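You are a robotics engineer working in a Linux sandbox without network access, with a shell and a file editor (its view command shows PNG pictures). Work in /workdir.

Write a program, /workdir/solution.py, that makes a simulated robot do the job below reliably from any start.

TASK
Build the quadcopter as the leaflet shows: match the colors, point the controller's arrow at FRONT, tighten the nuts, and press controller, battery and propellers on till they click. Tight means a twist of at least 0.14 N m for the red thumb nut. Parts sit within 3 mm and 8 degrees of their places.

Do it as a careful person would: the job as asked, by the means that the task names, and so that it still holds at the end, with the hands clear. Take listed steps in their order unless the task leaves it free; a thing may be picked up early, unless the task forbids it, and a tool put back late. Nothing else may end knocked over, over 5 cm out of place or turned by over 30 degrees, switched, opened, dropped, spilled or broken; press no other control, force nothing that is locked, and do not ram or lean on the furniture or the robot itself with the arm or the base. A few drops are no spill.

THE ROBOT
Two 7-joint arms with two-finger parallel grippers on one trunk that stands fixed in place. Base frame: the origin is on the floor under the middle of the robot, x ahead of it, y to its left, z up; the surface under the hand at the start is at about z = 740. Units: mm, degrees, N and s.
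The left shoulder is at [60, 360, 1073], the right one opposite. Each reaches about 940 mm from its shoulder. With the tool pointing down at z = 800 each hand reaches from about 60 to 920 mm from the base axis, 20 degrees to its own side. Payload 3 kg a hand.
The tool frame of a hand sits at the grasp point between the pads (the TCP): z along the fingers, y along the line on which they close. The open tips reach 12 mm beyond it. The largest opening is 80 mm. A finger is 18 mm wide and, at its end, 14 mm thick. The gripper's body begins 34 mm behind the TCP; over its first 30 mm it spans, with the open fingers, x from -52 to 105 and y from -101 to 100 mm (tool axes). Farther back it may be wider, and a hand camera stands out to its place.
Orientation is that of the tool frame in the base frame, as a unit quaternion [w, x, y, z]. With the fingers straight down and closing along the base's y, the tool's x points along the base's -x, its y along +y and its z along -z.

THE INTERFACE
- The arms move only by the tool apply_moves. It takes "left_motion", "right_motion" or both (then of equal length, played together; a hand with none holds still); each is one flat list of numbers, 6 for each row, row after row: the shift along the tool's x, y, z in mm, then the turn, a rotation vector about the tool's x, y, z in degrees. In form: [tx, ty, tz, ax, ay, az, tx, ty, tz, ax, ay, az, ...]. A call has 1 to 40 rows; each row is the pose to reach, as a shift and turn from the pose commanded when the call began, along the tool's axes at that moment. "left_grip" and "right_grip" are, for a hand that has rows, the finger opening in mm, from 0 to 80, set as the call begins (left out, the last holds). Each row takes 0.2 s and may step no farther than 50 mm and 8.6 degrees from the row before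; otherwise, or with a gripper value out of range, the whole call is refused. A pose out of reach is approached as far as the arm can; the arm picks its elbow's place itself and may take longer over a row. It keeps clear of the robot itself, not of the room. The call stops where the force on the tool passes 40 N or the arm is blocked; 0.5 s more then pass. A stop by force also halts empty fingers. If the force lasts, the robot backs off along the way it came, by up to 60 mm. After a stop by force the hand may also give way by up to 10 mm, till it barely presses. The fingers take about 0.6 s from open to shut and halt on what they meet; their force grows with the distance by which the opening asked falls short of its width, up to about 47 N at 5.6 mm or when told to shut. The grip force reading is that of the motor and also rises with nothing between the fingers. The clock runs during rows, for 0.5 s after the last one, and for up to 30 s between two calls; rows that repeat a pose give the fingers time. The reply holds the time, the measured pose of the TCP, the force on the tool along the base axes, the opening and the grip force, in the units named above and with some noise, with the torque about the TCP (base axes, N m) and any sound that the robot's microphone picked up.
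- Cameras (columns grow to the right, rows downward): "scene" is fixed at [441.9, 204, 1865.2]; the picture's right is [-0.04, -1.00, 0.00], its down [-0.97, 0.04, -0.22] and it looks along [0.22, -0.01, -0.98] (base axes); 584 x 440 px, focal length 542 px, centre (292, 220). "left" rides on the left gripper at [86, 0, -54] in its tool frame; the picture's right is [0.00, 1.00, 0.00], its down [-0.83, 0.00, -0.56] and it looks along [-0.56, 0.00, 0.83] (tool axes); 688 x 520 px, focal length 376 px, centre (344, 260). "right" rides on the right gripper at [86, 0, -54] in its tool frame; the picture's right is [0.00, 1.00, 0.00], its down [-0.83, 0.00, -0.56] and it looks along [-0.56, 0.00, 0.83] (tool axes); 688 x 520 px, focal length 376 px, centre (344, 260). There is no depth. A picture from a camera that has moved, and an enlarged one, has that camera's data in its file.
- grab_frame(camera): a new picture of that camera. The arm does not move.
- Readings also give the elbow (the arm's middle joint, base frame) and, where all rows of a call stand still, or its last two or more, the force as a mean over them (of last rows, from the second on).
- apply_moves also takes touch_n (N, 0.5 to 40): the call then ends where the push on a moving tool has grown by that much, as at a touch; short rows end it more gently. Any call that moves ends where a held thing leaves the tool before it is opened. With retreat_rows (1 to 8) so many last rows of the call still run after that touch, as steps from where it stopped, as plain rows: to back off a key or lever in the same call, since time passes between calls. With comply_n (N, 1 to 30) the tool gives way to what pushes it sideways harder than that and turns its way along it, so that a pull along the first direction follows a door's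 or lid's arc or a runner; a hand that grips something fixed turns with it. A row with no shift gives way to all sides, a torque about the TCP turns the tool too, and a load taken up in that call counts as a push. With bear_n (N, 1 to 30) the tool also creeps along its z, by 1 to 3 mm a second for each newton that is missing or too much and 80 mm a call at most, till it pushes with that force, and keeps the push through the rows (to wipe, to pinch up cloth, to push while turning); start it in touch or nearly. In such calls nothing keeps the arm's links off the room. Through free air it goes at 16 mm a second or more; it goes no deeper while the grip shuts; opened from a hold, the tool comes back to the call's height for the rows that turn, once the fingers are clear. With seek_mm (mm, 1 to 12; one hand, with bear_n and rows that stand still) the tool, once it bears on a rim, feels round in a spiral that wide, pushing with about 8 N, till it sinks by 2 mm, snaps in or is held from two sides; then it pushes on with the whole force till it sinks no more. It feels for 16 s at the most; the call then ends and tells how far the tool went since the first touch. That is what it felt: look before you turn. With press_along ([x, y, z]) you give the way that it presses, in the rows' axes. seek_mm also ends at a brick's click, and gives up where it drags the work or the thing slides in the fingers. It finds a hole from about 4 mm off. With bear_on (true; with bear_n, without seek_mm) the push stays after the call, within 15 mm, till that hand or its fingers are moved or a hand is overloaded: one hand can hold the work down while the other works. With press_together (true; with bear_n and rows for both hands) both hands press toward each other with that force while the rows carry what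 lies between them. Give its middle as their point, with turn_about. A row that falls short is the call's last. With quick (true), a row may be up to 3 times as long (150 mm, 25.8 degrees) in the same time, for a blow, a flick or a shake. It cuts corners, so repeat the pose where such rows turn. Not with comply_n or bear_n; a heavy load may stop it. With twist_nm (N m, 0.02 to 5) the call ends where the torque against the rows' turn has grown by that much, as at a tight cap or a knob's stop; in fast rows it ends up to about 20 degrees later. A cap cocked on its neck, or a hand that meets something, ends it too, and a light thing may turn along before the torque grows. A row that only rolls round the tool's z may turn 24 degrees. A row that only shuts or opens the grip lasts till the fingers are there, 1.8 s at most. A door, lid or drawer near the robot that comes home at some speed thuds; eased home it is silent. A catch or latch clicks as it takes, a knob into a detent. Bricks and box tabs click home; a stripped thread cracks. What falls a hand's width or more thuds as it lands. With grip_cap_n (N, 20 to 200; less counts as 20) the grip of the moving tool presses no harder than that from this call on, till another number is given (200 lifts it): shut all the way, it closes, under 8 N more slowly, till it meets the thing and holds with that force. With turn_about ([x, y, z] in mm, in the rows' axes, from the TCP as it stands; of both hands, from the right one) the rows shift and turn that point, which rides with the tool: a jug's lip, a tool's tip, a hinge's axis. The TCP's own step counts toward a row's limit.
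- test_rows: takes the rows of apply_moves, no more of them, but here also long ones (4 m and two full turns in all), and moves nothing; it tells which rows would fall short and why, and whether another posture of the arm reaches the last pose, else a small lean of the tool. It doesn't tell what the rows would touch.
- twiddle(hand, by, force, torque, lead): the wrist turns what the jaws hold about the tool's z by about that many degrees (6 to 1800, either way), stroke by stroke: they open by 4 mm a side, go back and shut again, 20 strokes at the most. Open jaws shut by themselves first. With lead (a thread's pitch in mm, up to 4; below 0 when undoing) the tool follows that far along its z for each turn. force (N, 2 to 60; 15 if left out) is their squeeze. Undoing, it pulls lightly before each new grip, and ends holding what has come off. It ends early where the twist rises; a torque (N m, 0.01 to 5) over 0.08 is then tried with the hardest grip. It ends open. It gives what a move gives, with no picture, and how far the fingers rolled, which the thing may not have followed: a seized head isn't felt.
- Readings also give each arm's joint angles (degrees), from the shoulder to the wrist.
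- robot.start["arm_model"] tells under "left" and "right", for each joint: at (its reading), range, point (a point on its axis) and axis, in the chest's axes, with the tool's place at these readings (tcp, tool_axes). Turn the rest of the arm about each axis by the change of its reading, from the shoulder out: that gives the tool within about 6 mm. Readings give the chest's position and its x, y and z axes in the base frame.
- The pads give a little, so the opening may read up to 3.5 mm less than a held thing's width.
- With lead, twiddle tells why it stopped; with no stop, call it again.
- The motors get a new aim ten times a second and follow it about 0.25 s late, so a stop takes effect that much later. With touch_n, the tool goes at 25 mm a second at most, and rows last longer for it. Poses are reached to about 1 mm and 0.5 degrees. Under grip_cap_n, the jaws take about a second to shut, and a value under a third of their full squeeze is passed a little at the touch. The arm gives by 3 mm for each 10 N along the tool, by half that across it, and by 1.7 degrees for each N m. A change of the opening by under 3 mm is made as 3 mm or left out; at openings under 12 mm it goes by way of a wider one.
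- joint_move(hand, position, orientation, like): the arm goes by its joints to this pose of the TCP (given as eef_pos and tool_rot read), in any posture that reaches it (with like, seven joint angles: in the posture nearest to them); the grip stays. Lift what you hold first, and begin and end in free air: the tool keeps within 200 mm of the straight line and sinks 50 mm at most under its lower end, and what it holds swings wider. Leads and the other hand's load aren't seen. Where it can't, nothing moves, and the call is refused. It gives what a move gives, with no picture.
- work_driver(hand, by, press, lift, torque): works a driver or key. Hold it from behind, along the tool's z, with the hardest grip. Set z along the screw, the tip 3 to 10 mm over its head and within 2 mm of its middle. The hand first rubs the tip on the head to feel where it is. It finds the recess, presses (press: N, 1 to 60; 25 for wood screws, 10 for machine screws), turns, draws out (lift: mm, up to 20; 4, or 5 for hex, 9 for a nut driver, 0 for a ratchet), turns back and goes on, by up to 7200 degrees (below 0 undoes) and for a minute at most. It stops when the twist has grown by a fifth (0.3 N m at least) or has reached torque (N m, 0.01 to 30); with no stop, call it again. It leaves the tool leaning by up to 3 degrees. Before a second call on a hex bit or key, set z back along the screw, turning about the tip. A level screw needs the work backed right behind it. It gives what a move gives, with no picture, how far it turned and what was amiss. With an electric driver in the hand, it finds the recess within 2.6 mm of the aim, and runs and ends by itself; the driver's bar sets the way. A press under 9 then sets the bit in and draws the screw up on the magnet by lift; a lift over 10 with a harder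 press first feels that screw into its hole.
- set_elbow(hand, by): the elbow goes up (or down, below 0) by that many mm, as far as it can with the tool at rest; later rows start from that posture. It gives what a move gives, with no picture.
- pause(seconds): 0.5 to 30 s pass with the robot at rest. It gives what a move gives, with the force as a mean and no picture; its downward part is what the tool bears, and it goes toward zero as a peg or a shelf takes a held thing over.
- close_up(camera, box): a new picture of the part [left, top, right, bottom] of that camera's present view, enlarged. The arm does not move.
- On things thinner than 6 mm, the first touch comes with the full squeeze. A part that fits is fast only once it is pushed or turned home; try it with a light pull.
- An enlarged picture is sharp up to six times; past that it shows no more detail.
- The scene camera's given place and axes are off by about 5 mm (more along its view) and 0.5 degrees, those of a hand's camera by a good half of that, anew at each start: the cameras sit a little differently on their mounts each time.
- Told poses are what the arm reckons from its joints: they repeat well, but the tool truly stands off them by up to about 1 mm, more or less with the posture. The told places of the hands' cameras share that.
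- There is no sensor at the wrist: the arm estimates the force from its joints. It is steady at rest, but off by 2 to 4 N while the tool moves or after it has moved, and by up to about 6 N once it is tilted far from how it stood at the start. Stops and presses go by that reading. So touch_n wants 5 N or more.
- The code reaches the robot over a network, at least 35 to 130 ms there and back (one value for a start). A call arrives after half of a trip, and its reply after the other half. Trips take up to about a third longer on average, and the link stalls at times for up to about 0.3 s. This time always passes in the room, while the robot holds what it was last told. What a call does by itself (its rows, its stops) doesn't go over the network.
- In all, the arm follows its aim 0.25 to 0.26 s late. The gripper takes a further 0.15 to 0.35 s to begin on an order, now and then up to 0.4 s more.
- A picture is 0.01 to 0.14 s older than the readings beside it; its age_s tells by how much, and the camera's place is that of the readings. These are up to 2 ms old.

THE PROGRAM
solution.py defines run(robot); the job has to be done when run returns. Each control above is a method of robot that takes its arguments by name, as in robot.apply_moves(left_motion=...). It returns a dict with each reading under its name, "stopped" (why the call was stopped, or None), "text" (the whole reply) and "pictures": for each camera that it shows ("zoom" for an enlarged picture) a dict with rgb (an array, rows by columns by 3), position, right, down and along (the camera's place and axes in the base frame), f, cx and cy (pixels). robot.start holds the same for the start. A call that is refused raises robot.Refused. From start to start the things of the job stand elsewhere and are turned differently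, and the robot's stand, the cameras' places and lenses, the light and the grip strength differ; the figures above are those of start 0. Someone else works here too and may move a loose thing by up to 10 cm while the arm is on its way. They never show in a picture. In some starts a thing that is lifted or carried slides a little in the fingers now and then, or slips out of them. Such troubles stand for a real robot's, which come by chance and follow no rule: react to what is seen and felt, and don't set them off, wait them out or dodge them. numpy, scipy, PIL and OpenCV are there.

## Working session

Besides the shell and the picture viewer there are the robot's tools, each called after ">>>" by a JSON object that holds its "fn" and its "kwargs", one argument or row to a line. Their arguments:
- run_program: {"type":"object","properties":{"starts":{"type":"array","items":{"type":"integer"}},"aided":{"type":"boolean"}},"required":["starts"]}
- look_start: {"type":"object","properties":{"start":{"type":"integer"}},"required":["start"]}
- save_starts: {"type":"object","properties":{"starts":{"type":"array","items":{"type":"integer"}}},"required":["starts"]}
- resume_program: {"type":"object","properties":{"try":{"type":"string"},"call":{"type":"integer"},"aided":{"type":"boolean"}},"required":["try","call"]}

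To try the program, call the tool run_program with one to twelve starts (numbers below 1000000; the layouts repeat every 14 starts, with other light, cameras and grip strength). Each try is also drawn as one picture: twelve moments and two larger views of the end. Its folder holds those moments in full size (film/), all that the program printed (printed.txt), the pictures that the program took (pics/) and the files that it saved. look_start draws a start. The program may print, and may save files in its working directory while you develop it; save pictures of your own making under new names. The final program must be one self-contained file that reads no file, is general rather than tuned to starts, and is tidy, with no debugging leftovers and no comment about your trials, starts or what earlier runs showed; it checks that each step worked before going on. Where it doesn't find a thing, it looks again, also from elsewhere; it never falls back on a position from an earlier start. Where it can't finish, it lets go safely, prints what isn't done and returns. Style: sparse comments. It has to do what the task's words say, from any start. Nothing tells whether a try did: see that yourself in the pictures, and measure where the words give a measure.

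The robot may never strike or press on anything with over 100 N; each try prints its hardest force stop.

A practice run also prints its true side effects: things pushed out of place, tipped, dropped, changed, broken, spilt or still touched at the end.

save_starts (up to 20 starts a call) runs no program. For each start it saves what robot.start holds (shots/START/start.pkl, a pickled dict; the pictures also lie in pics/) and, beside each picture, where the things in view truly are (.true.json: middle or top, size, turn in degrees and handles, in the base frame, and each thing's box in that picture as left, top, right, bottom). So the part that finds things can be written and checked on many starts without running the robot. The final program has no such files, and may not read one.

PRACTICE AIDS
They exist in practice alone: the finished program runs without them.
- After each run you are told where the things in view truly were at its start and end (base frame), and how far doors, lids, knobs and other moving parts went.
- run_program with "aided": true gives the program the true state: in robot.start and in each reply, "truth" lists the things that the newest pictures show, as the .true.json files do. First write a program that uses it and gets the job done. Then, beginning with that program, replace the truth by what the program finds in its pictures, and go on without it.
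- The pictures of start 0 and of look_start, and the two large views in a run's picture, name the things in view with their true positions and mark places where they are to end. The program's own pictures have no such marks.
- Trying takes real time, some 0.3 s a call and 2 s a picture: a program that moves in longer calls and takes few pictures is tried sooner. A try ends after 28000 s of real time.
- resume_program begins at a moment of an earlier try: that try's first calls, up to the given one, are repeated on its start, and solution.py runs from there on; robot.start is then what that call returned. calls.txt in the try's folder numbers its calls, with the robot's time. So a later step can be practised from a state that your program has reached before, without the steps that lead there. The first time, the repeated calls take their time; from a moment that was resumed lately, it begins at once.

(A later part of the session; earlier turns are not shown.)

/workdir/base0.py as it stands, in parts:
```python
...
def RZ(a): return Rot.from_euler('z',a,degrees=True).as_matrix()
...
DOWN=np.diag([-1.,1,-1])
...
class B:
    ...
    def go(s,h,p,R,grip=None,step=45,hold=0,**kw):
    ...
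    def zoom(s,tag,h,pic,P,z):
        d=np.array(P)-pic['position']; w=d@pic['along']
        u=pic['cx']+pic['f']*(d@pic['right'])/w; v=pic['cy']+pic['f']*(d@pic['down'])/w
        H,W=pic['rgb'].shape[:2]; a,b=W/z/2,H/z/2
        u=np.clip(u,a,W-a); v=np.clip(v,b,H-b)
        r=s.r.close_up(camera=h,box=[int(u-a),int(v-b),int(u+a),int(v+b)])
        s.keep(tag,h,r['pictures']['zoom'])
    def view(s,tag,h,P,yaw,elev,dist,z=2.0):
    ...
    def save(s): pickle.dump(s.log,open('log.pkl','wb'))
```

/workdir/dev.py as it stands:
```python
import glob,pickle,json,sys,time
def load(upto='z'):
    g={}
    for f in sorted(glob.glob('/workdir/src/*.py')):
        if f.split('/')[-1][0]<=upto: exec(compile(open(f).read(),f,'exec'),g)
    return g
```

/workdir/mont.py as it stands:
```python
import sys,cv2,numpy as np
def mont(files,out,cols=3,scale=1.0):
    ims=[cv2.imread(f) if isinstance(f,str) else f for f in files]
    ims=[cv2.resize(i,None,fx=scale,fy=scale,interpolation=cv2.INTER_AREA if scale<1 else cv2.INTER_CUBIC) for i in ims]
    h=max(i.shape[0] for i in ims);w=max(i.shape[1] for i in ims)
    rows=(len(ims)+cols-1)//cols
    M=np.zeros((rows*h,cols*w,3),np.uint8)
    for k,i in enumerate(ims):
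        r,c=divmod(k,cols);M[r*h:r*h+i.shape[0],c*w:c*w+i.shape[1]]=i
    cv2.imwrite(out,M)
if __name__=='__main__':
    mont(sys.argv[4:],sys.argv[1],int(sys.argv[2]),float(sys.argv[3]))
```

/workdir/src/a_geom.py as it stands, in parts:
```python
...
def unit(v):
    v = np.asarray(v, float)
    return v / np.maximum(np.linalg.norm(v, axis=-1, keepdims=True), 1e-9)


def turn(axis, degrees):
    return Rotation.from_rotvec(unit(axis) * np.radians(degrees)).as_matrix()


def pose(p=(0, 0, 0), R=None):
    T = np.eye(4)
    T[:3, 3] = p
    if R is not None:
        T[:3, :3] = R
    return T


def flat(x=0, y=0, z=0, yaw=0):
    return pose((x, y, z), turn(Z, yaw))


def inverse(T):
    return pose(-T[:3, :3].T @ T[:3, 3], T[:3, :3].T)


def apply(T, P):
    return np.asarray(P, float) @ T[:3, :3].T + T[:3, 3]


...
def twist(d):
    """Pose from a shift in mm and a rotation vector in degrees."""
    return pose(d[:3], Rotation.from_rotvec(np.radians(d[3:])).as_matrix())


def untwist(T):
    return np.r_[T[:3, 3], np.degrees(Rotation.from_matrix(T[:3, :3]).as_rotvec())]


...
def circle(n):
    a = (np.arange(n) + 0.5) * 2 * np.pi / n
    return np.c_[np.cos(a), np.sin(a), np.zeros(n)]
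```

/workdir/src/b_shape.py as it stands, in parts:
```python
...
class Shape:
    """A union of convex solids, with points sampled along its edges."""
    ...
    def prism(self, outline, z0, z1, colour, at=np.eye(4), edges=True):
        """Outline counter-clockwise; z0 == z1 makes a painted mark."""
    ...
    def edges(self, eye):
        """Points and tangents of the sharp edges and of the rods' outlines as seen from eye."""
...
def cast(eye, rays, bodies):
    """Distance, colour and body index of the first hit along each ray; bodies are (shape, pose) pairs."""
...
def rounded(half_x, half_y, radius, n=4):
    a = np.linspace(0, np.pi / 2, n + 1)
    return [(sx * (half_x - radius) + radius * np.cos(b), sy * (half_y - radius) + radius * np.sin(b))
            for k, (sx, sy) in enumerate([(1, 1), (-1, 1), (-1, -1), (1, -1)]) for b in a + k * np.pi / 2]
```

```bash
cd /workdir; cat > src/d_vision.py <<'E'
def ramp(v, zero, one):
    return np.clip((v - zero) / (one - zero), 0, 1)


def likeness(rgb, colour):
    """How well pixels, balanced so that the table is a grey of 150, match a colour; 0 to 1."""
    r, g, b = np.moveaxis(np.log(np.maximum(rgb, 0) + 10), -1, 0)
    light = rgb.max(-1)
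    if colour == ORANGE:
        return ramp(r - g, 0.42, 0.6) * ramp(g - b, 0.25, 0.45) * ramp(r - b, 0.85, 1.15) * ramp(r - g, 1.55, 1.3)
    if colour == BLUE:
        return ramp(b - g, 0.18, 0.35) * ramp(b - r, 0.4, 0.65)
    if colour == RED:
        return ramp(r - g, 0.95, 1.25) * ramp(g - b, 0.5, 0.3)
    if colour == YELLOW:
        return ramp(g - b, 0.65, 0.9) * ramp(r - g, 0.55, 0.42) * ramp(r - g, -0.15, 0)
    if colour == GREEN:
        return ramp(g - r, 0.3, 0.55) * ramp(g - b, 0.18, 0.35)
    pale = ramp(np.maximum(np.maximum(r, g), b) - np.minimum(np.minimum(r, g), b), 0.6, 0.35)
    return pale * (ramp(light, 140, 165) if colour == WHITE else ramp(light, 125, 85))


class Body:
    def __init__(self, kind, T, shape):
        self.kind, self.T, self.shape = kind, T, shape


class View:
    """A picture with its camera's pose T (axes right, down, along) and what blocks its sight."""

    def __init__(self, picture, T, gain, blockers=()):
        self.rgb = picture["rgb"].astype(np.float32) * np.float32(gain)
        self.T, self.f, self.blockers = T, picture["f"], list(blockers)
        self.centre = np.array([picture["cx"], picture["cy"]]) - 0.5
        self.size = np.array(self.rgb.shape[1::-1])
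        self.maps = {}

    @property
    def eye(self):
        return self.T[:3, 3]

    def project(self, P):
        c = (np.asarray(P, float) - self.eye) @ self.T[:3, :3]
        return c[..., :2] / np.maximum(c[..., 2:], 1) * self.f + self.centre

    def rays(self, uv):
        xy = (np.asarray(uv, float) - self.centre) / self.f
        return unit(np.concatenate([xy, np.ones_like(xy[..., :1])], -1)) @ self.T[:3, :3].T

    def ground(self, uv, z):
        d = self.rays(uv)
        return self.eye + d * (z - self.eye[2]) / np.minimum(d[..., 2:], -1e-3)

    def inside(self, uv, margin=0):
        return ((uv >= margin) & (uv <= self.size - 1 - margin)).all(-1)

    def map(self, colour):
        if colour not in self.maps:
            self.maps[colour] = likeness(cv2.GaussianBlur(self.rgb, (0, 0), 0.7), colour)
        return self.maps[colour]

    def sample(self, uv):
        rows = uv.reshape(len(uv), -1, 2).astype(np.float32)
        found = cv2.remap(self.rgb, rows, None, cv2.INTER_LINEAR, borderMode=cv2.BORDER_REPLICATE)
        return found.reshape(uv.shape[:-1] + (3,))


class Contour:
    """The visible edge points of a body in a view, each with the evidence for an edge along its normal."""

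    def __init__(self, body, view, scene, reach):
        self.body, self.view = body, view
        P, tangent = body.shape.edges(apply(inverse(body.T), view.eye))
        P, tangent = apply(body.T, P), tangent @ body.T[:3, :3].T
        uv = view.project(P)
        along = view.project(P + 0.1 * tangent) - uv
        span = np.linalg.norm(P - view.eye, axis=1)
        self.scale = view.f / np.median(span)
        i = np.flatnonzero(view.inside(uv, 4) & (np.linalg.norm(along, axis=1) > 0.025 * self.scale))
        solids = [(b.shape, b.T) for b in scene] + view.blockers
        i = i[cast(view.eye, unit(P[i] - view.eye), solids)[0] > span[i] - 0.6]
        along = unit(along[i])
        normal = np.c_[along[:, 1], -along[:, 0]]
        gap = max(2.0, 0.45 * self.scale)
        sides = np.array([cast(view.eye, view.rays(uv[i] + s * gap * normal), solids)[1] for s in (-1, 1)])
        keep = (sides != ROBOT).all(0)
        self.index, self.normal, along, sides = i[keep], normal[keep], along[keep], sides[:, keep]
        self.P, self.uv = P[self.index], uv[self.index]
        self.count = len(self.P)
        if not self.count:
            return
        half = int(np.clip(reach * self.scale, 3, 70))
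        self.offsets = np.arange(-half, half + 1.0)
        steps = np.arange(-half - 4, half + 5)[None, :, None, None]
        spread = np.array([-1, 0, 1])[None, None, :, None] * max(1.0, 0.4 * self.scale)
        profile = view.sample(self.uv[:, None, None] + steps * self.normal[:, None, None]
                              + spread * along[:, None, None]).mean(2)
        self.slope = np.linalg.norm(ndimage.gaussian_filter1d(profile, 1.0, axis=1, order=1), axis=2)[:, 4:-4]
        self.score = self.slope / (self.slope + 5)
        same = sides[0] == sides[1]
        for colour in range(ORANGE, GREY):
            for side in (0, 1):
                k = np.flatnonzero(sides[side] == colour)
                if len(k):
                    like = likeness(profile[k], colour)
                    near, far = (like[:, 1:-7], like[:, 7:-1])[::1 - 2 * side]
                    vague = same[k] | (colour >= WHITE) & np.isin(sides[1 - side, k], (NONE, GREY, METAL, HOLE))
                    self.score[k] *= 0.2 + 0.8 * near * np.where(vague[:, None], 1, 1 - far)
        self.weight = np.where(same, 0.25, 1.0)

    def jacobian(self, frame):
        """Pixels along each normal for each mm and degree of a twist in frame."""
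        R = self.view.T[:3, :3]
        c = (self.P - self.view.eye) @ R
        pull = np.c_[self.normal, -(self.normal * c[:, :2]).sum(1) / c[:, 2]] * self.view.f / c[:, 2:] @ R.T
        axes = frame[:3, :3]
        return np.c_[pull @ axes, np.radians(np.cross(self.P - frame[:3, 3], pull)) @ axes]

    def match(self, expected, width):
        """Offset and strength of the best edge near the expected offsets."""
        g = self.slope
        peak = np.zeros_like(g, bool)
        peak[:, 1:-1] = (g[:, 1:-1] >= g[:, :-2]) & (g[:, 1:-1] > g[:, 2:])
        near = np.exp(-0.5 * ((self.offsets - expected[:, None]) / width) ** 2)
        k = np.clip((self.score * peak * near).argmax(1), 1, g.shape[1] - 2)
        i = np.arange(self.count)
        a, b, c = g[i, k - 1], g[i, k], g[i, k + 1]
        fine = np.clip(0.5 * (a - c) / np.minimum(a - 2 * b + c, -1e-6), -0.5, 0.5)
        return self.offsets[k] + fine, self.score[i, k] * peak[i, k]


class Freedom:
    """One unknown twist with its prior spread, shared by (body or view, frame) pairs."""

    def __init__(self, sigma, members):
        self.sigma, self.members, self.total = np.maximum(sigma, 1e-3), members, np.zeros(6)

    def move(self, d):
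        self.total += d
        for thing, frame in self.members:
            thing.T = frame @ twist(d) @ inverse(frame) @ thing.T

    def jacobian(self, contour):
        J = np.zeros((contour.count, 6))
        for thing, frame in self.members:
            if thing is contour.body or thing is contour.view:
                J += contour.jacobian(frame) * (1 if thing is contour.body else -1)
        return J


def search(contours, jacobians, sigma, start, rng):
    """The twist under which the most edge evidence lines up, by shrinking random search."""
    tables = [ndimage.maximum_filter1d(c.score, 2 * int(0.3 * c.scale + 0.5) + 1, axis=1) * c.weight[:, None]
              for c in contours]
    best = np.zeros((1, len(sigma)))
    for spread in (1.0, 0.5, 0.25, 0.12, 0.06):
        D = np.r_[best, best[rng.integers(len(best), size=700)] + rng.normal(size=(700, len(sigma))) * sigma * spread]
        total = np.zeros(len(D))
        for c, J, table in zip(contours, jacobians, tables):
            i = np.arange(0, c.count, 1 + c.count // 400)
            k = np.clip(np.rint(D @ J[i].T - c.offsets[0]), 0, table.shape[1] - 1).astype(int)
            blurred = ndimage.gaussian_filter1d(table[i], max(0.3, spread * c.scale), axis=1)
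            blurred[:, [0, -1]] = 0
            total += blurred[np.arange(len(i)), k].sum(1) * c.count / len(i)
        total *= 1 - 0.004 * (((D + start) / sigma) ** 2).sum(1)
        best = D[np.argsort(-total)[:12]]
    return best[0]


def fit(bodies, views, freedoms, others=(), reach=4.0):
    """Moves the freedoms till the bodies' edges lie on the pictures' edges; gives the contours with their agreement."""
    rng = np.random.default_rng(0)
    sigma = np.concatenate([f.sigma for f in freedoms])
    scene = list(bodies) + list(others)
    for span in [r for r in (reach, reach / 2.5) if r > 2] + [1.5, 1.0]:
        contours = [c for c in (Contour(b, v, scene, span) for b in bodies for v in views) if c.count]
        if not contours:
            break
        jacobians = [np.hstack([f.jacobian(c) for f in freedoms]) for c in contours]
        start = np.concatenate([f.total for f in freedoms])
        d = np.zeros(len(sigma))
        if span > 2:
            d = search(contours, jacobians, sigma * span / reach, start * span / reach, rng)
        for _ in range(5):
            H, rhs = np.diag(sigma ** -2.0), -(start + d) / sigma ** 2
            for c, J in zip(contours, jacobians):
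                noise = max(0.6, 0.15 * c.scale)
                offset, strength = c.match(J @ d, noise * (3 + span))
                c.error = offset - J @ d
                c.trust = c.weight * strength / (1 + (c.error / (noise * (0.5 + span / 2))) ** 2) ** 2
                c.agree = ramp(strength, 0.12, 0.35) * (np.abs(c.error) < 2.2 * noise)
                w = c.trust / (2 * noise) ** 2
                H += J.T @ (J * w[:, None])
                rhs += J.T @ (c.error * w)
            d += np.linalg.solve(H, rhs)
        for freedom, part in zip(freedoms, d.reshape(-1, 6)):
            freedom.move(part)
    return contours


def agreement(contours, body=None, view=None):
    """The share of the edge points that the pictures confirm."""
    chosen = [c for c in contours if body in (None, c.body) and view in (None, c.view)]
    return sum(c.agree @ c.weight for c in chosen) / (sum(c.weight.sum() for c in chosen) + 3)


E
cat > models0.py <<'E'
def m_plate(p):
    s=Shape(); z=p['z']
    s.prism(rounded(p['h'],p['h'],p['cr']),z-p['t'],z,BLACK)
    for k in range(4):
        at=flat(yaw=45+90*k)
        x,y,_=apply(at,[p['post'],0,0])
        s.rod(x,y,z,p['top']-p['ch'],p['pr'],METAL,rims=(0,)); s.rod(x,y,p['top']-p['ch'],p['top'],p['pr'],METAL,p['pr1'],rims=(1,))
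        x,y,_=apply(at,[p['pin'],0,0]); s.rod(x,y,z,p['pinz'],p['pinr'],METAL)
        x,y,_=apply(at,[p['foot'],0,0]); s.rod(x,y,0,z-p['t'],p['fr'],BLACK,rims=(0,))
        w=p['w']
        s.prism([(p['in'],-w),(p['o1'],-w),(p['o2'],0),(p['o1'],w),(p['in'],w)],z,z,BLUE if k%2==0 else ORANGE,at)
    s.box(-p['ped'],p['ped'],-p['ped'],p['ped'],z,p['pedz'],BLACK)
    s.box(-p['wb'],p['wb'],-p['wb'],p['wb'],p['pedz'],p['wbz'],WHITE)
    s.prism([(p['t0'],-p['tw']),(p['t1'],0),(p['t0'],p['tw'])],z,z,WHITE)
    return s
P_plate=dict(z=20,h=44,cr=10,t=3,post=45,top=65,ch=1.5,pr=3,pr1=2,pin=23,pinz=26,pinr=2,foot=47,fr=7,w=12,ped=8,pedz=32,wb=5,wbz=37,t0=22,t1=30,tw=5.5,o1=47,o2=54,**{'in':13})
def finger_blockers(tool,width):
    s=Shape()
    for sg in(1,-1):
        at=pose(R=turn(Z,0 if sg>0 else 180))
        s.box(-11,11,width/2-1,width/2+16,-12,14,ROBOT,at); s.box(-13,13,width/2+3,width/2+30,-40,-12,ROBOT,at)
    return [(s,tool)]
def mkview(l,cal=np.eye(4)):
    p=l['pic'];T=pose(p['position'],Rotation.from_matrix(np.c_[p['right'],p['down'],p['along']]).as_matrix())
    tool=pose(*l['pose'])
    v=View(p,tool@cal@inverse(tool)@T,150/np.array([139,151,151.]),finger_blockers(tool,l['width'])); v.tool=tool; v.hand=l['hand']; return v
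def overlay(v,cs,scale=1.0):
    im=np.clip(v.rgb[...,::-1],0,255).astype(np.uint8).copy()
    im=cv2.resize(im,None,fx=scale,fy=scale,interpolation=cv2.INTER_CUBIC)
    for c in cs:
        if c.view is v:
            ag=getattr(c,'agree',np.ones(c.count))
            for q,a in zip(c.uv,ag):
                cv2.circle(im,tuple(int(round(x*4)) for x in (q+.5)*scale-.5),4,(0,255,0) if a>.5 else (255,0,255),-1,cv2.LINE_AA,2)
    return im
def fitdims(builder,p,body,views,freedoms,iters=6,lock=(),others=(),span=1.5):
    keys=[k for k in p if k not in lock]
    for it in range(iters):
        body.shape=builder(p); sp=span if it<iters-2 else 0.8
        cs=[c for c in(Contour(body,v,[body]+list(others),sp) for v in views) if c.count]
        Js=[]
        alt=[builder({**p,k:p[k]+1e-5}) for k in keys]
        for c in cs:
            eye=apply(inverse(body.T),c.view.eye); P0=body.shape.edges(eye)[0]; cols=[]
            for a in alt:
                P1=a.edges(eye)[0]
                if len(P1)!=len(P0): P1=P0
                cols.append(((c.view.project(apply(body.T,P1[c.index]))-c.uv)*c.normal).sum(1)/1e-5)
            Js.append(np.hstack([np.array(cols).T]+[f.jacobian(c) for f in freedoms]))
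        sig=np.concatenate([np.full(len(keys),1.0)]+[f.sigma for f in freedoms]); st=np.concatenate([np.zeros(len(keys))]+[f.total for f in freedoms]); d=np.zeros(len(sig))
        for _ in range(5):
            H=np.diag(sig**-2.);rhs=-(st+d)/sig**2
            for c,J in zip(cs,Js):
                n=max(.6,.15*c.scale); o,s=c.match(J@d,n*(3+2*sp)); e=o-J@d; c.error=e
                w=c.weight*s/(1+(e/(n*(.5+sp)))**2)**2/(2*n)**2; c.agree=ramp(s,.12,.35)*(abs(e)<2.2*n)
                H+=J.T@(J*w[:,None]);rhs+=J.T@(e*w)
            d+=np.linalg.solve(H,rhs)
        for k,x in zip(keys,d): p[k]+=x
        for f,x in zip(freedoms,d[len(keys):].reshape(-1,6)): f.move(x)
    sd=np.sqrt(np.diag(np.linalg.inv(H)))
    print(' '.join('%s=%.2f(%.2f)'%(k,p[k],s) for k,s in zip(keys,sd)),'agree %.2f'%agreement(cs))
    return cs
E
cat > t1.py <<'E'
import dev,pickle,time; globals().update(G:=dev.load()); exec(open('models0.py').read())
from mont import mont
np.set_printoptions(precision=2,suppress=True,linewidth=160)
L=pickle.load(open('runs/004_start0/log.pkl','rb'))+pickle.load(open('runs/005_start0/log.pkl','rb'))
V=[mkview(l) for l in L if l['tag']=='plate' and l['pic']['f']>500]
b=Body('plate',flat(681,82,740,43),m_plate(P_plate))
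fr=[]
for v in V:
    f=Freedom([3,3,3,.3,.3,.3],[(v,v.tool)]); t=time.time(); cs=fit([b],[v],[f],reach=7); print(v.hand,f.total,'%.2f'%agreement(cs),'%.2fs'%(time.time()-t)); fr.append(f)
cs=fitdims(m_plate,P_plate,b,V,fr,8,lock=('top',),span=2.5)
for v,f in zip(V,fr): print(v.hand,f.total)
mont([overlay(V[i],cs) for i in(0,3,7,11)],'v/a.png',2,1.2)
E
python3 t1.py
```

```text
left [-0.88  4.5  -2.89 -0.22  0.09  0.02] 0.65 0.07s
left [-0.02  4.01 -0.19 -0.26  0.07  0.02] 0.58 0.07s
left [ 1.39  3.73 -0.59 -0.39  0.08 -0.02] 0.58 0.07s
left [ 1.51  3.04 -0.26 -0.4   0.18  0.02] 0.57 0.07s
left [ 1.9   3.   -0.75 -0.03  0.23  0.14] 0.57 0.07s
left [-0.68  3.17 -0.88 -0.31  0.22  0.04] 0.55 0.07s
left [ 1.01  4.02  0.03 -0.21  0.18  0.05] 0.55 0.06s
left [ 3.01  3.38 -1.26 -0.4   0.17  0.04] 0.53 0.06s
right [-4.26  1.86  8.92 -0.02 -0.3   0.28] 0.53 0.07s
right [-6.95  1.62  8.45 -0.02  0.05  0.12] 0.55 0.06s
right [-5.31  1.53  8.99  0.06 -0.21  0.24] 0.50 0.07s
right [-4.5   1.63  9.7   0.09 -0.28  0.25] 0.57 0.07s
right [-4.04  0.83  8.79 -0.21  0.05  0.24] 0.51 0.07s
z=24.16(0.05) h=43.60(0.06) cr=11.41(0.12) t=4.37(0.07) post=45.10(0.06) ch=1.45(1.00) pr=2.82(0.01) pr1=1.98(0.03) pin=23.92(0.04) pinz=29.82(0.07) pinr=1.90(0.02) foot=45.09(0.07) fr=6.89(0.04) w=12.12(0.02) ped=7.91(0.04) pedz=32.58(0.10) wb=4.83(0.04) wbz=38.52(0.09) t0=23.99(0.07) t1=32.29(0.17) tw=5.57(0.12) o1=49.99(0.08) o2=55.92(0.08) in=13.86(0.03) agree 0.91
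left [ 0.53  4.44 -4.55 -0.25 -0.06  0.08]
left [ 0.83  4.02 -4.79 -0.29 -0.15  0.07]
left [ 1.52  4.09 -4.47 -0.35 -0.04  0.08]
left [ 1.93  3.35 -4.45 -0.37  0.08  0.08]
left [ 2.15  1.98 -4.33 -0.41  0.13  0.04]
left [ 0.01  3.73 -4.67 -0.09 -0.05  0.1 ]
left [ 0.71  4.04 -4.66 -0.25 -0.04  0.09]
left [ 1.72  3.68 -4.89 -0.37  0.04  0.09]
right [-5.09  1.59  6.19 -0.09 -0.23  0.29]
right [-5.63  1.98  6.11  0.05 -0.24  0.26]
right [-5.87  1.73  6.16  0.12 -0.2   0.28]
right [-6.11  1.76  6.43  0.16 -0.13  0.23]
right [-5.67  1.59  5.85  0.11 -0.14  0.25]
```

View /workdir/v/a.png

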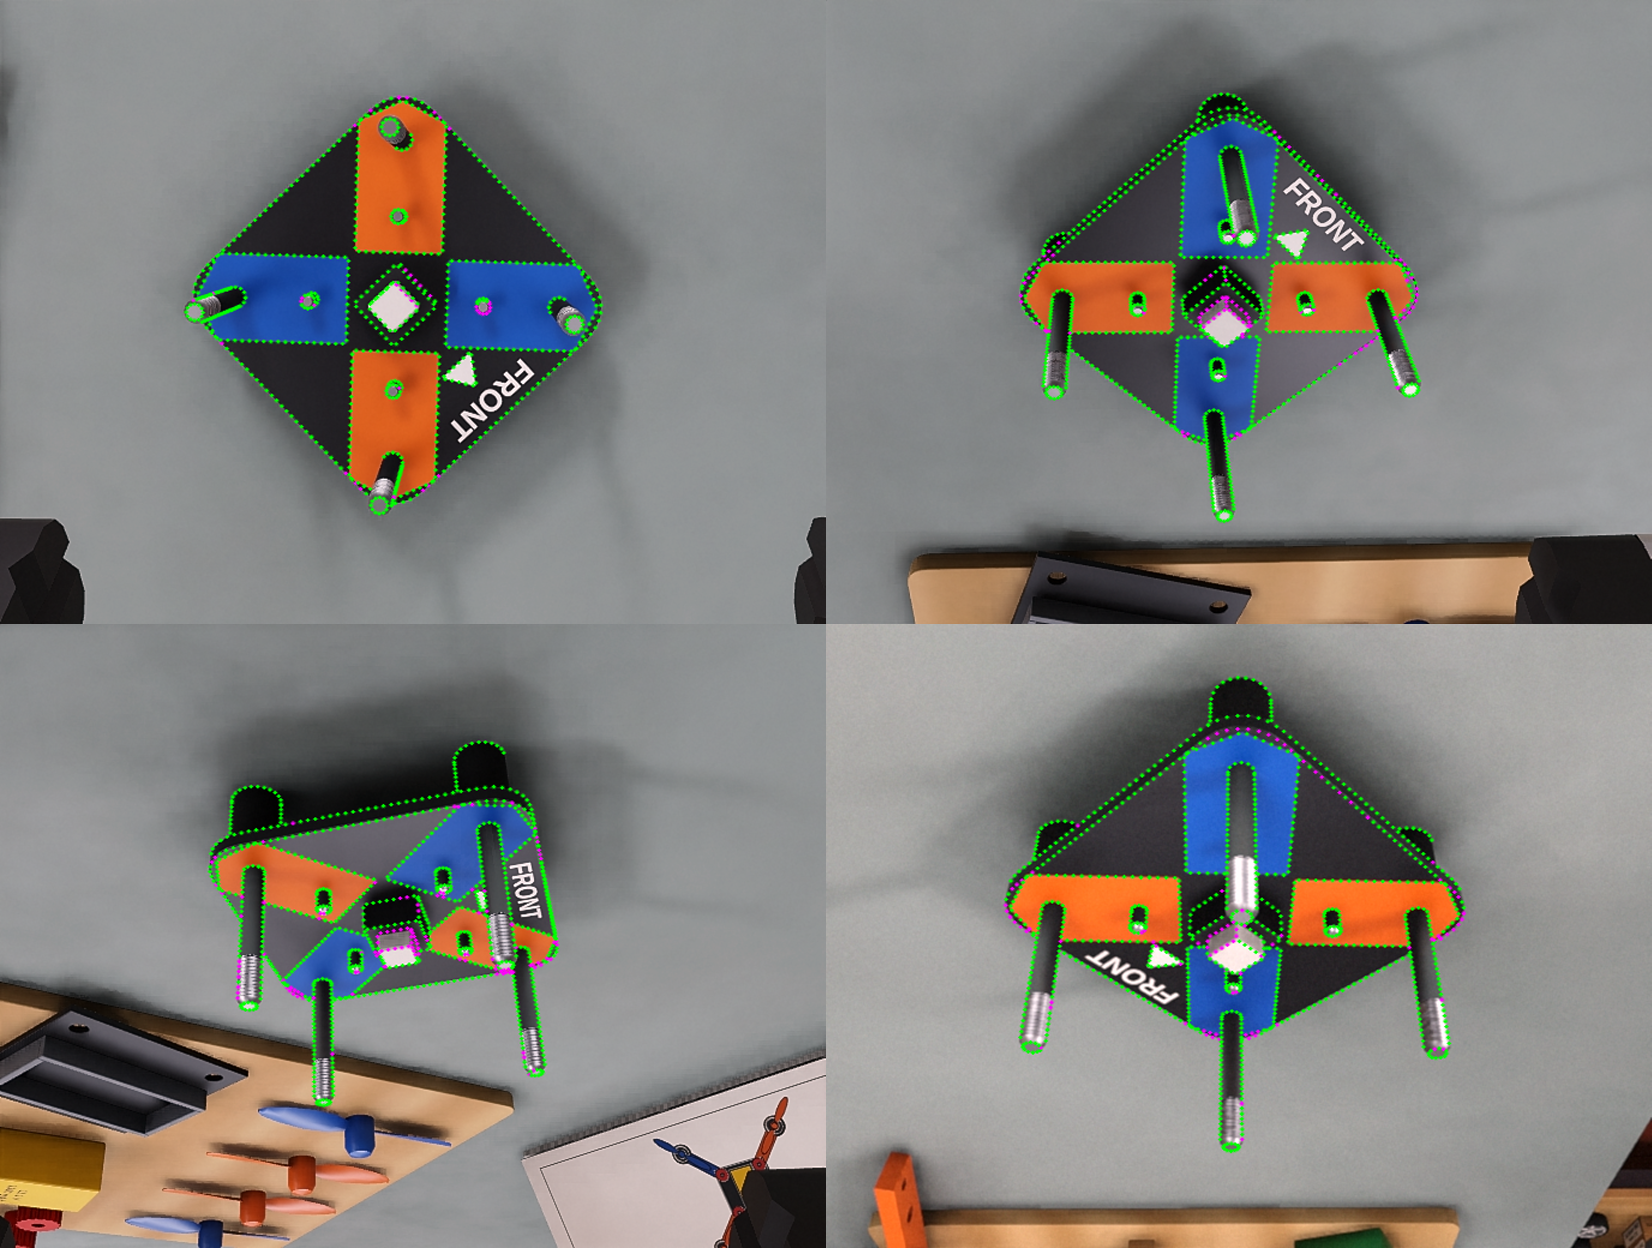

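```bash
cd /workdir; cat >> models0.py <<'E'
def m_arm(p,col=BLUE):
    s=Shape()
    s.box(-p['len'],-p['dr']*.8,-p['w'],p['w'],p['z0'],p['z1'],col)
    s.rod(0,0,p['z0'],p['z1'],p['dr'],col)
    s.rod(0,0,0,p['z0'],p['fr'],col,rims=(0,))
    s.rod(0,0,p['z1'],p['b0'],p['mr'],BLACK,rims=(0,))
    s.rod(0,0,p['b0'],p['b1'],p['mr'],METAL)
    s.rod(0,0,p['b1'],p['m1'],p['mr'],BLACK,rims=())
    s.rod(0,0,p['m1'],p['m2'],p['mr'],BLACK,p['mr2'])
    s.rod(0,0,p['m2'],p['s1'],p['sr'],METAL,rims=(0,))
    s.rod(0,0,p['s1'],p['top'],p['sr'],METAL,p['sr2'],rims=(1,))
    s.rod(-p['h1'],0,p['z1'],p['z1'],p['hr1'],HOLE); s.rod(-p['h2'],0,p['z1'],p['z1'],p['hr2'],HOLE)
    return s
P_arm=dict(len=99,w=9,z0=24,z1=32,dr=16,fr=5,b0=35,b1=37,mr=14,m1=48.4,m2=50,mr2=12.5,s1=58,top=59,sr=2.5,sr2=1.7,h1=70,h2=91,hr1=3.4,hr2=2.5)
def m_ctrl(p):
    s=Shape(); z=p['z']; s.box(-p['a'],p['a'],-p['b'],p['b'],0,z,GREEN)
    s.prism([(p['x1'],-p['w1']),(p['x2'],0),(p['x1'],p['w1'])],z,z,WHITE); s.box(p['x0'],p['x1'],-p['w0'],p['w0'],z,z,WHITE)
    return s
P_ctrl=dict(z=12,a=19,b=19,x0=-14,x1=1,x2=16,w0=4,w1=12)
def m_spacer(p):
    s=Shape(); s.rod(0,0,0,p['z'],p['r'],METAL); s.rod(0,0,p['z'],p['z'],p['hr'],HOLE); return s
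P_spacer=dict(z=20,r=6.5,hr=3.6)
def m_deck(p):
    s=Shape(); z=p['z']; s.box(-p['h'],p['h'],-p['h'],p['h'],0,z,BLACK)
    for k in range(4):
        x,y,_=apply(flat(yaw=45+90*k),[p['post'],0,0]); s.rod(x,y,z,z,p['hr'],HOLE)
    for k in(0,180):
        s.box(-p['ox'],p['ox'],p['iy'],p['oy'],z,p['top'],GREY,flat(yaw=k)); s.box(p['ix'],p['ox'],-p['iy'],p['iy'],z,p['top'],GREY,flat(yaw=k))
    return s
P_deck=dict(z=3,h=42,post=45,hr=3.6,ox=39.5,oy=21,ix=35.5,iy=17.5,top=12)
def m_batt(p):
    s=Shape(); s.box(-p['a'],p['a'],-p['b'],p['b'],0,p['z'],YELLOW); return s
P_batt=dict(a=35,b=17,z=24)
def m_nut(p):
    s=Shape(); s.rod(0,0,0,p['z0'],p['r0'],RED,rims=(0,)); s.rod(0,0,p['z0'],p['z'],p['r'],RED); s.rod(0,0,p['z'],p['z'],p['hr'],HOLE); return s
P_nut=dict(z0=8,z=20,r0=7.5,r=10.6,hr=3.2)
def m_prop(p,col=ORANGE):
    s=Shape(); s.rod(0,0,0,p['z1'],p['r'],col,rims=(0,)); s.rod(0,0,p['z1'],p['z'],p['r'],col,p['r1'],rims=(1,))
    for k in(0,180):
        xs=[6.5,12,20,30,40,47,p['len']]
        lo=[(x,-p['w%d'%i]) for i,x in enumerate(xs)]
        s.prism(lo+[(x,-y) for x,y in lo[::-1]],-.3,.3,col,flat(0,0,p['bz'],k)@pose(R=turn(X,p['pitch']*(1 if col==ORANGE else -1))))
    return s
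P_prop=dict(z1=15,z=18,r=7,r1=4.5,bz=5,len=51,pitch=18,w0=2.5,w1=4.5,w2=6.2,w3=6.6,w4=5.5,w5=3.6,w6=1)
E
cat > t2.py <<'E'
import dev,pickle,time; globals().update(G:=dev.load()); exec(open('models0.py').read())
from mont import mont
np.set_printoptions(precision=2,suppress=True,linewidth=160)
L=pickle.load(open('runs/004_start0/log.pkl','rb'))+pickle.load(open('runs/005_start0/log.pkl','rb'))
CAL=dict(left=twist(np.array([1.2,3.8,-4.6,-.3,0,.08])),right=twist(np.array([-5.7,1.7,6.1,.1,-.2,.26])))
out=[]
def do(tags,builder,P,T,lock=(),show=(0,1),sig=[3,3,.01,.01,.01,5],reach=6):
    V=[mkview(l,CAL[l['hand']]) for l in L if l['tag'] in tags and l['pic']['f']>500]
    b=Body('x',T,builder(P)); f=Freedom(sig,[(b,b.T)])
    fit([b],V,[f],reach=reach)
    fr=[Freedom([.6,.6,.6,.07,.07,.07],[(v,v.tool)]) for v in V]+[Freedom(sig,[(b,b.T)])]
    print(tags,end=' ')
    cs=fitdims(builder,P,b,V,fr,10,lock=lock,span=2.5); print('   ',untwist(b.T))
    out.extend(overlay(V[i],cs) for i in show)
do(['arm'],m_arm,P_arm,flat(809.5,406,748,0),show=(1,4),sig=[3,3,.3,.3,.3,3])
do(['ctrl'],m_ctrl,P_ctrl,flat(625,323,748,195),show=(1,),sig=[8,8,.01,.01,.01,12],reach=14)
do(['spacer'],m_spacer,P_spacer,flat(677,394,748),show=(1,))
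do(['deck'],m_deck,P_deck,flat(643,-93,748,-19),show=(2,))
do(['batt','deck'],m_batt,P_batt,flat(636,-178,748,-2),show=(8,),sig=[8,8,.01,.01,.01,5],reach=14)
do(['nut'],m_nut,P_nut,flat(601,-239,748),show=(3,))
do(['prop'],m_prop,P_prop,flat(760,-213,748,-2),show=(2,5))
mont(out,'v/a.png',3,.9)
E
python3 t2.py
```

```text
['arm'] len=98.76(0.15) w=8.88(0.03) z0=23.27(0.22) z1=30.86(0.21) dr=15.91(0.05) fr=5.84(0.12) b0=33.61(0.22) b1=35.72(0.22) mr=13.80(0.04) m1=47.33(0.22) m2=48.90(0.21) mr2=12.43(0.07) s1=58.00(1.00) top=57.91(0.23) sr=2.47(0.06) sr2=1.70(0.12) h1=69.94(0.15) h2=91.17(0.17) hr1=3.46(0.08) hr2=2.55(0.08) agree 0.85
    [808.89 405.44 748.11   0.05   0.05   0.1 ]
['ctrl'] z=11.93(0.13) a=19.60(0.06) b=19.56(0.07) x0=-15.20(0.12) x1=1.31(0.09) x2=16.67(0.15) w0=4.48(0.06) w1=13.14(0.14) agree 0.72
    [ 631.58  332.68  748.     -0.     -0.   -159.23]
['spacer'] z=19.13(0.16) r=6.44(0.05) hr=3.29(0.07) agree 0.96
    [676.88 393.79 748.     0.    -0.    -0.  ]
['deck'] z=3.09(0.07) h=41.57(0.06) post=44.91(0.08) hr=3.46(0.04) ox=38.14(0.05) oy=20.25(0.03) ix=35.30(0.06) iy=17.42(0.03) top=11.74(0.06) agree 0.93
    [643.44 -93.02 748.    -0.     0.   -18.95]
['batt', 'deck'] a=34.65(0.05) b=16.78(0.03) z=22.71(0.10) agree 0.95
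    [ 631.55 -182.48  748.      0.     -0.     -1.93]
['nut'] z0=8.61(0.36) z=19.65(0.22) r0=7.23(0.17) r=10.00(0.05) hr=3.25(0.06) agree 0.58
    [ 601.41 -238.69  748.     -0.     -0.     -0.  ]
['prop'] z1=12.79(0.43) z=16.33(0.16) r=6.83(0.05) r1=4.94(0.09) bz=6.70(0.14) len=50.26(0.18) pitch=18.00(1.00) w0=2.50(1.00) w1=3.75(0.13) w2=6.11(0.11) w3=6.15(0.07) w4=5.42(0.08) w5=3.91(0.13) w6=0.86(0.23) agree 0.49
    [ 759.88 -213.26  748.      0.      0.     -1.99]
```

View /workdir/v/a.png

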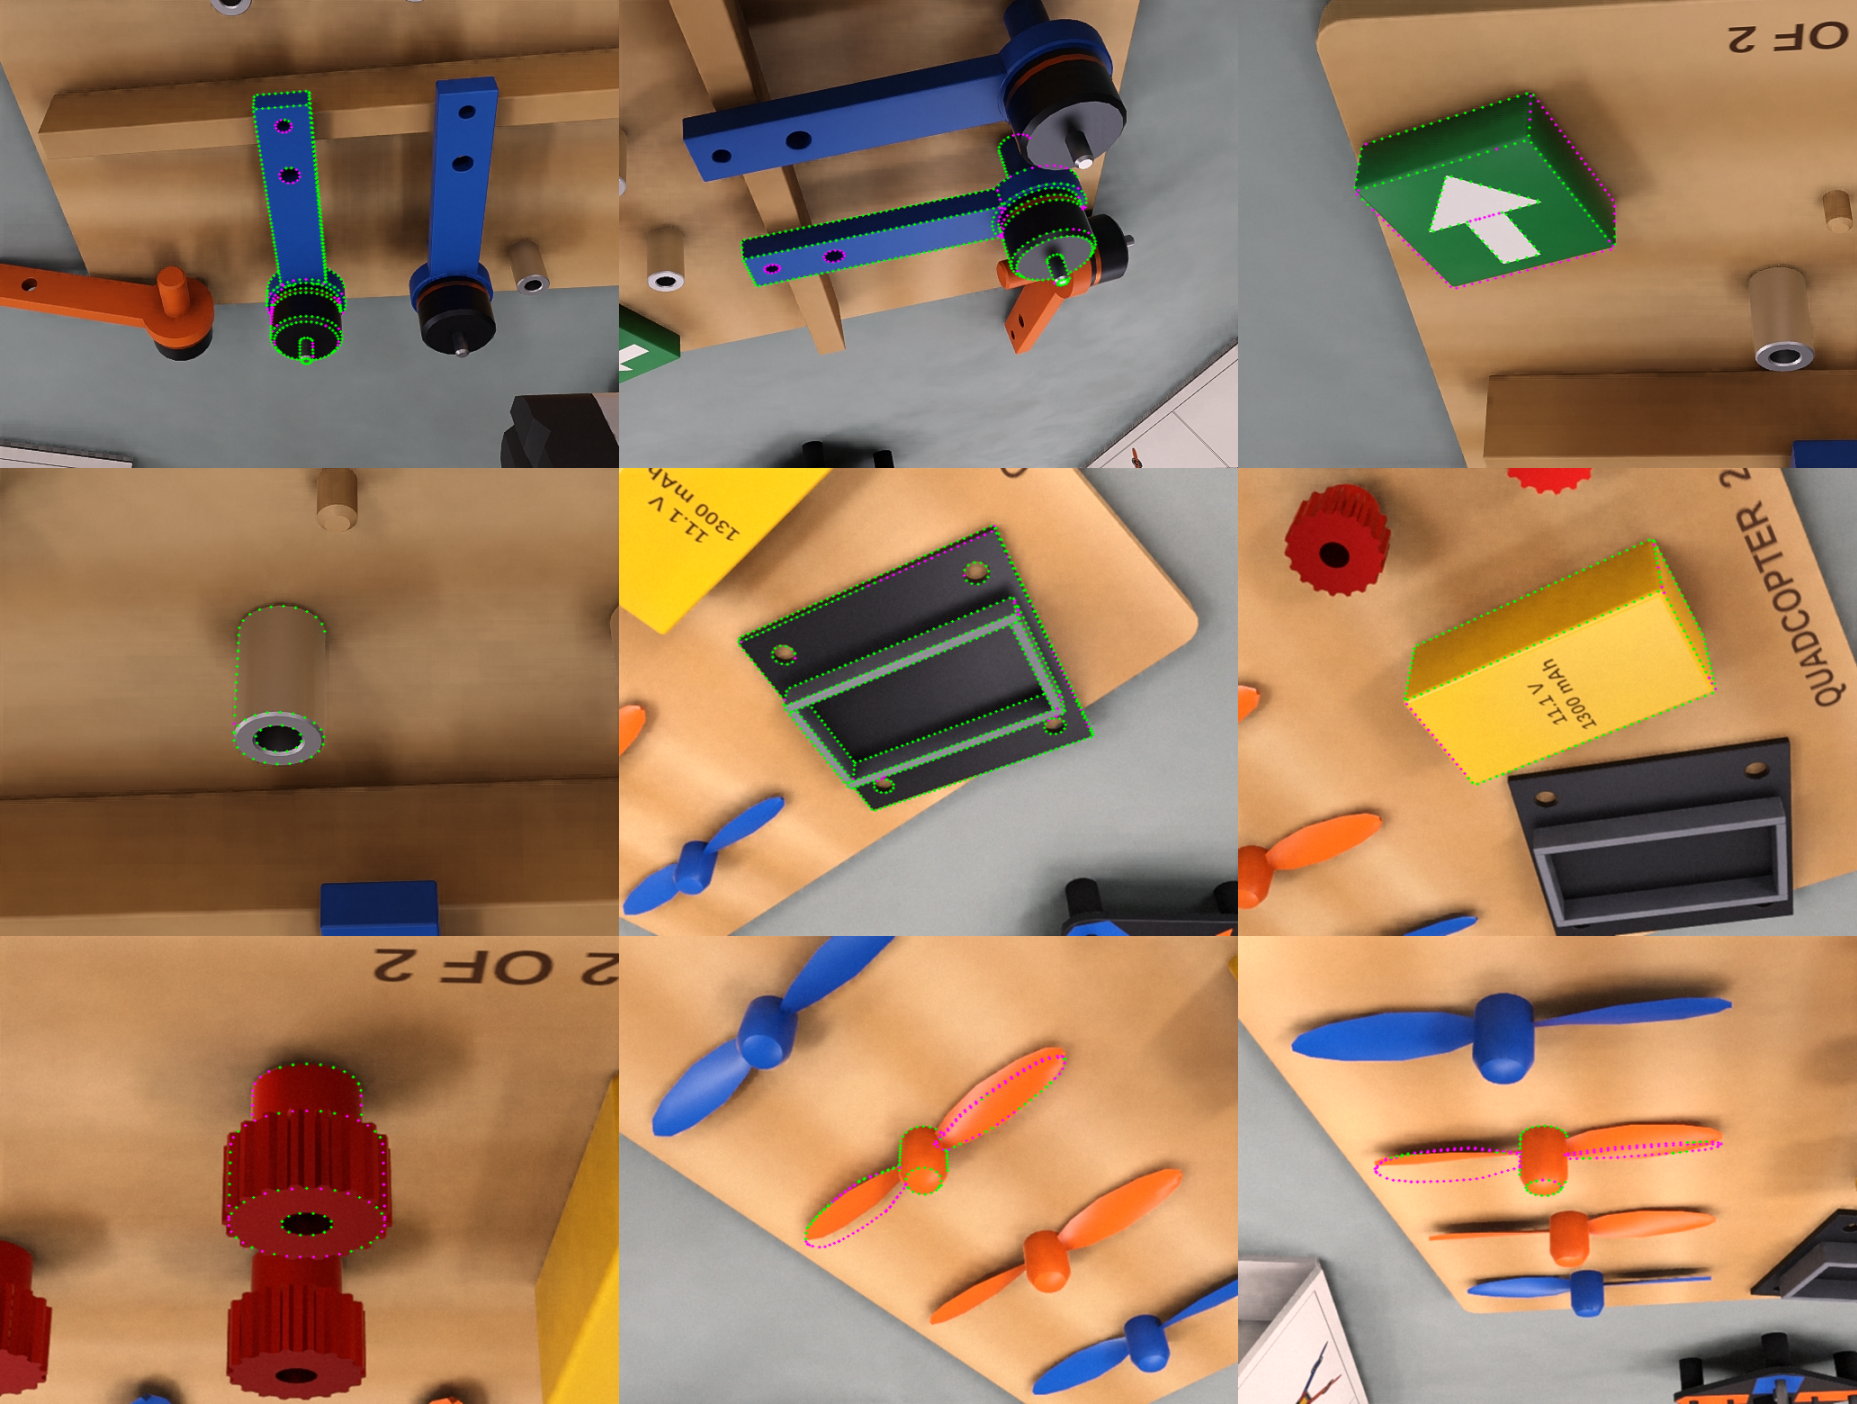

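```bash
cd /workdir
cat base0.py > solution.py; cat >> solution.py <<'E'
def run(robot):
    b=B(robot)
    P=[t['centre'] for t in robot.start['truth'] if 'belly' in t['name']][0]
    print(P)
    b.go('right',[450,-300,1050],DOWN)
    for h,s in(('left',1),('right',-1)):
        b.go(h,[P[0]-30,P[1]+s*90,960],RZ(-s*90)@DOWN)
        for g in (80,55,30):
            b.go(h,*b.cmd[h],grip=g,hold=4)
            pic=robot.grab_frame(camera=h)['pictures'][h]; b.keep('own',h,pic)
            for sg in(1,-1):
                p,R=b.pose(h); b.zoom('finger',h,pic,p+R@[0,sg*(g/2+7),0],3)
        b.go(h,*b.cmd[h],grip=80)
        for yaw,el in [(25,50),(-20,34),(-65,45),(-65,10),(-110,30),(-155,10),(-195,10),(-195,30)]:
            b.view('plate',h,P,s*yaw,el,220,1.7)
        b.go(h,[500,s*350,1050],RZ(-s*90)@DOWN)
    b.save()
E
```

```text
(no output)
```

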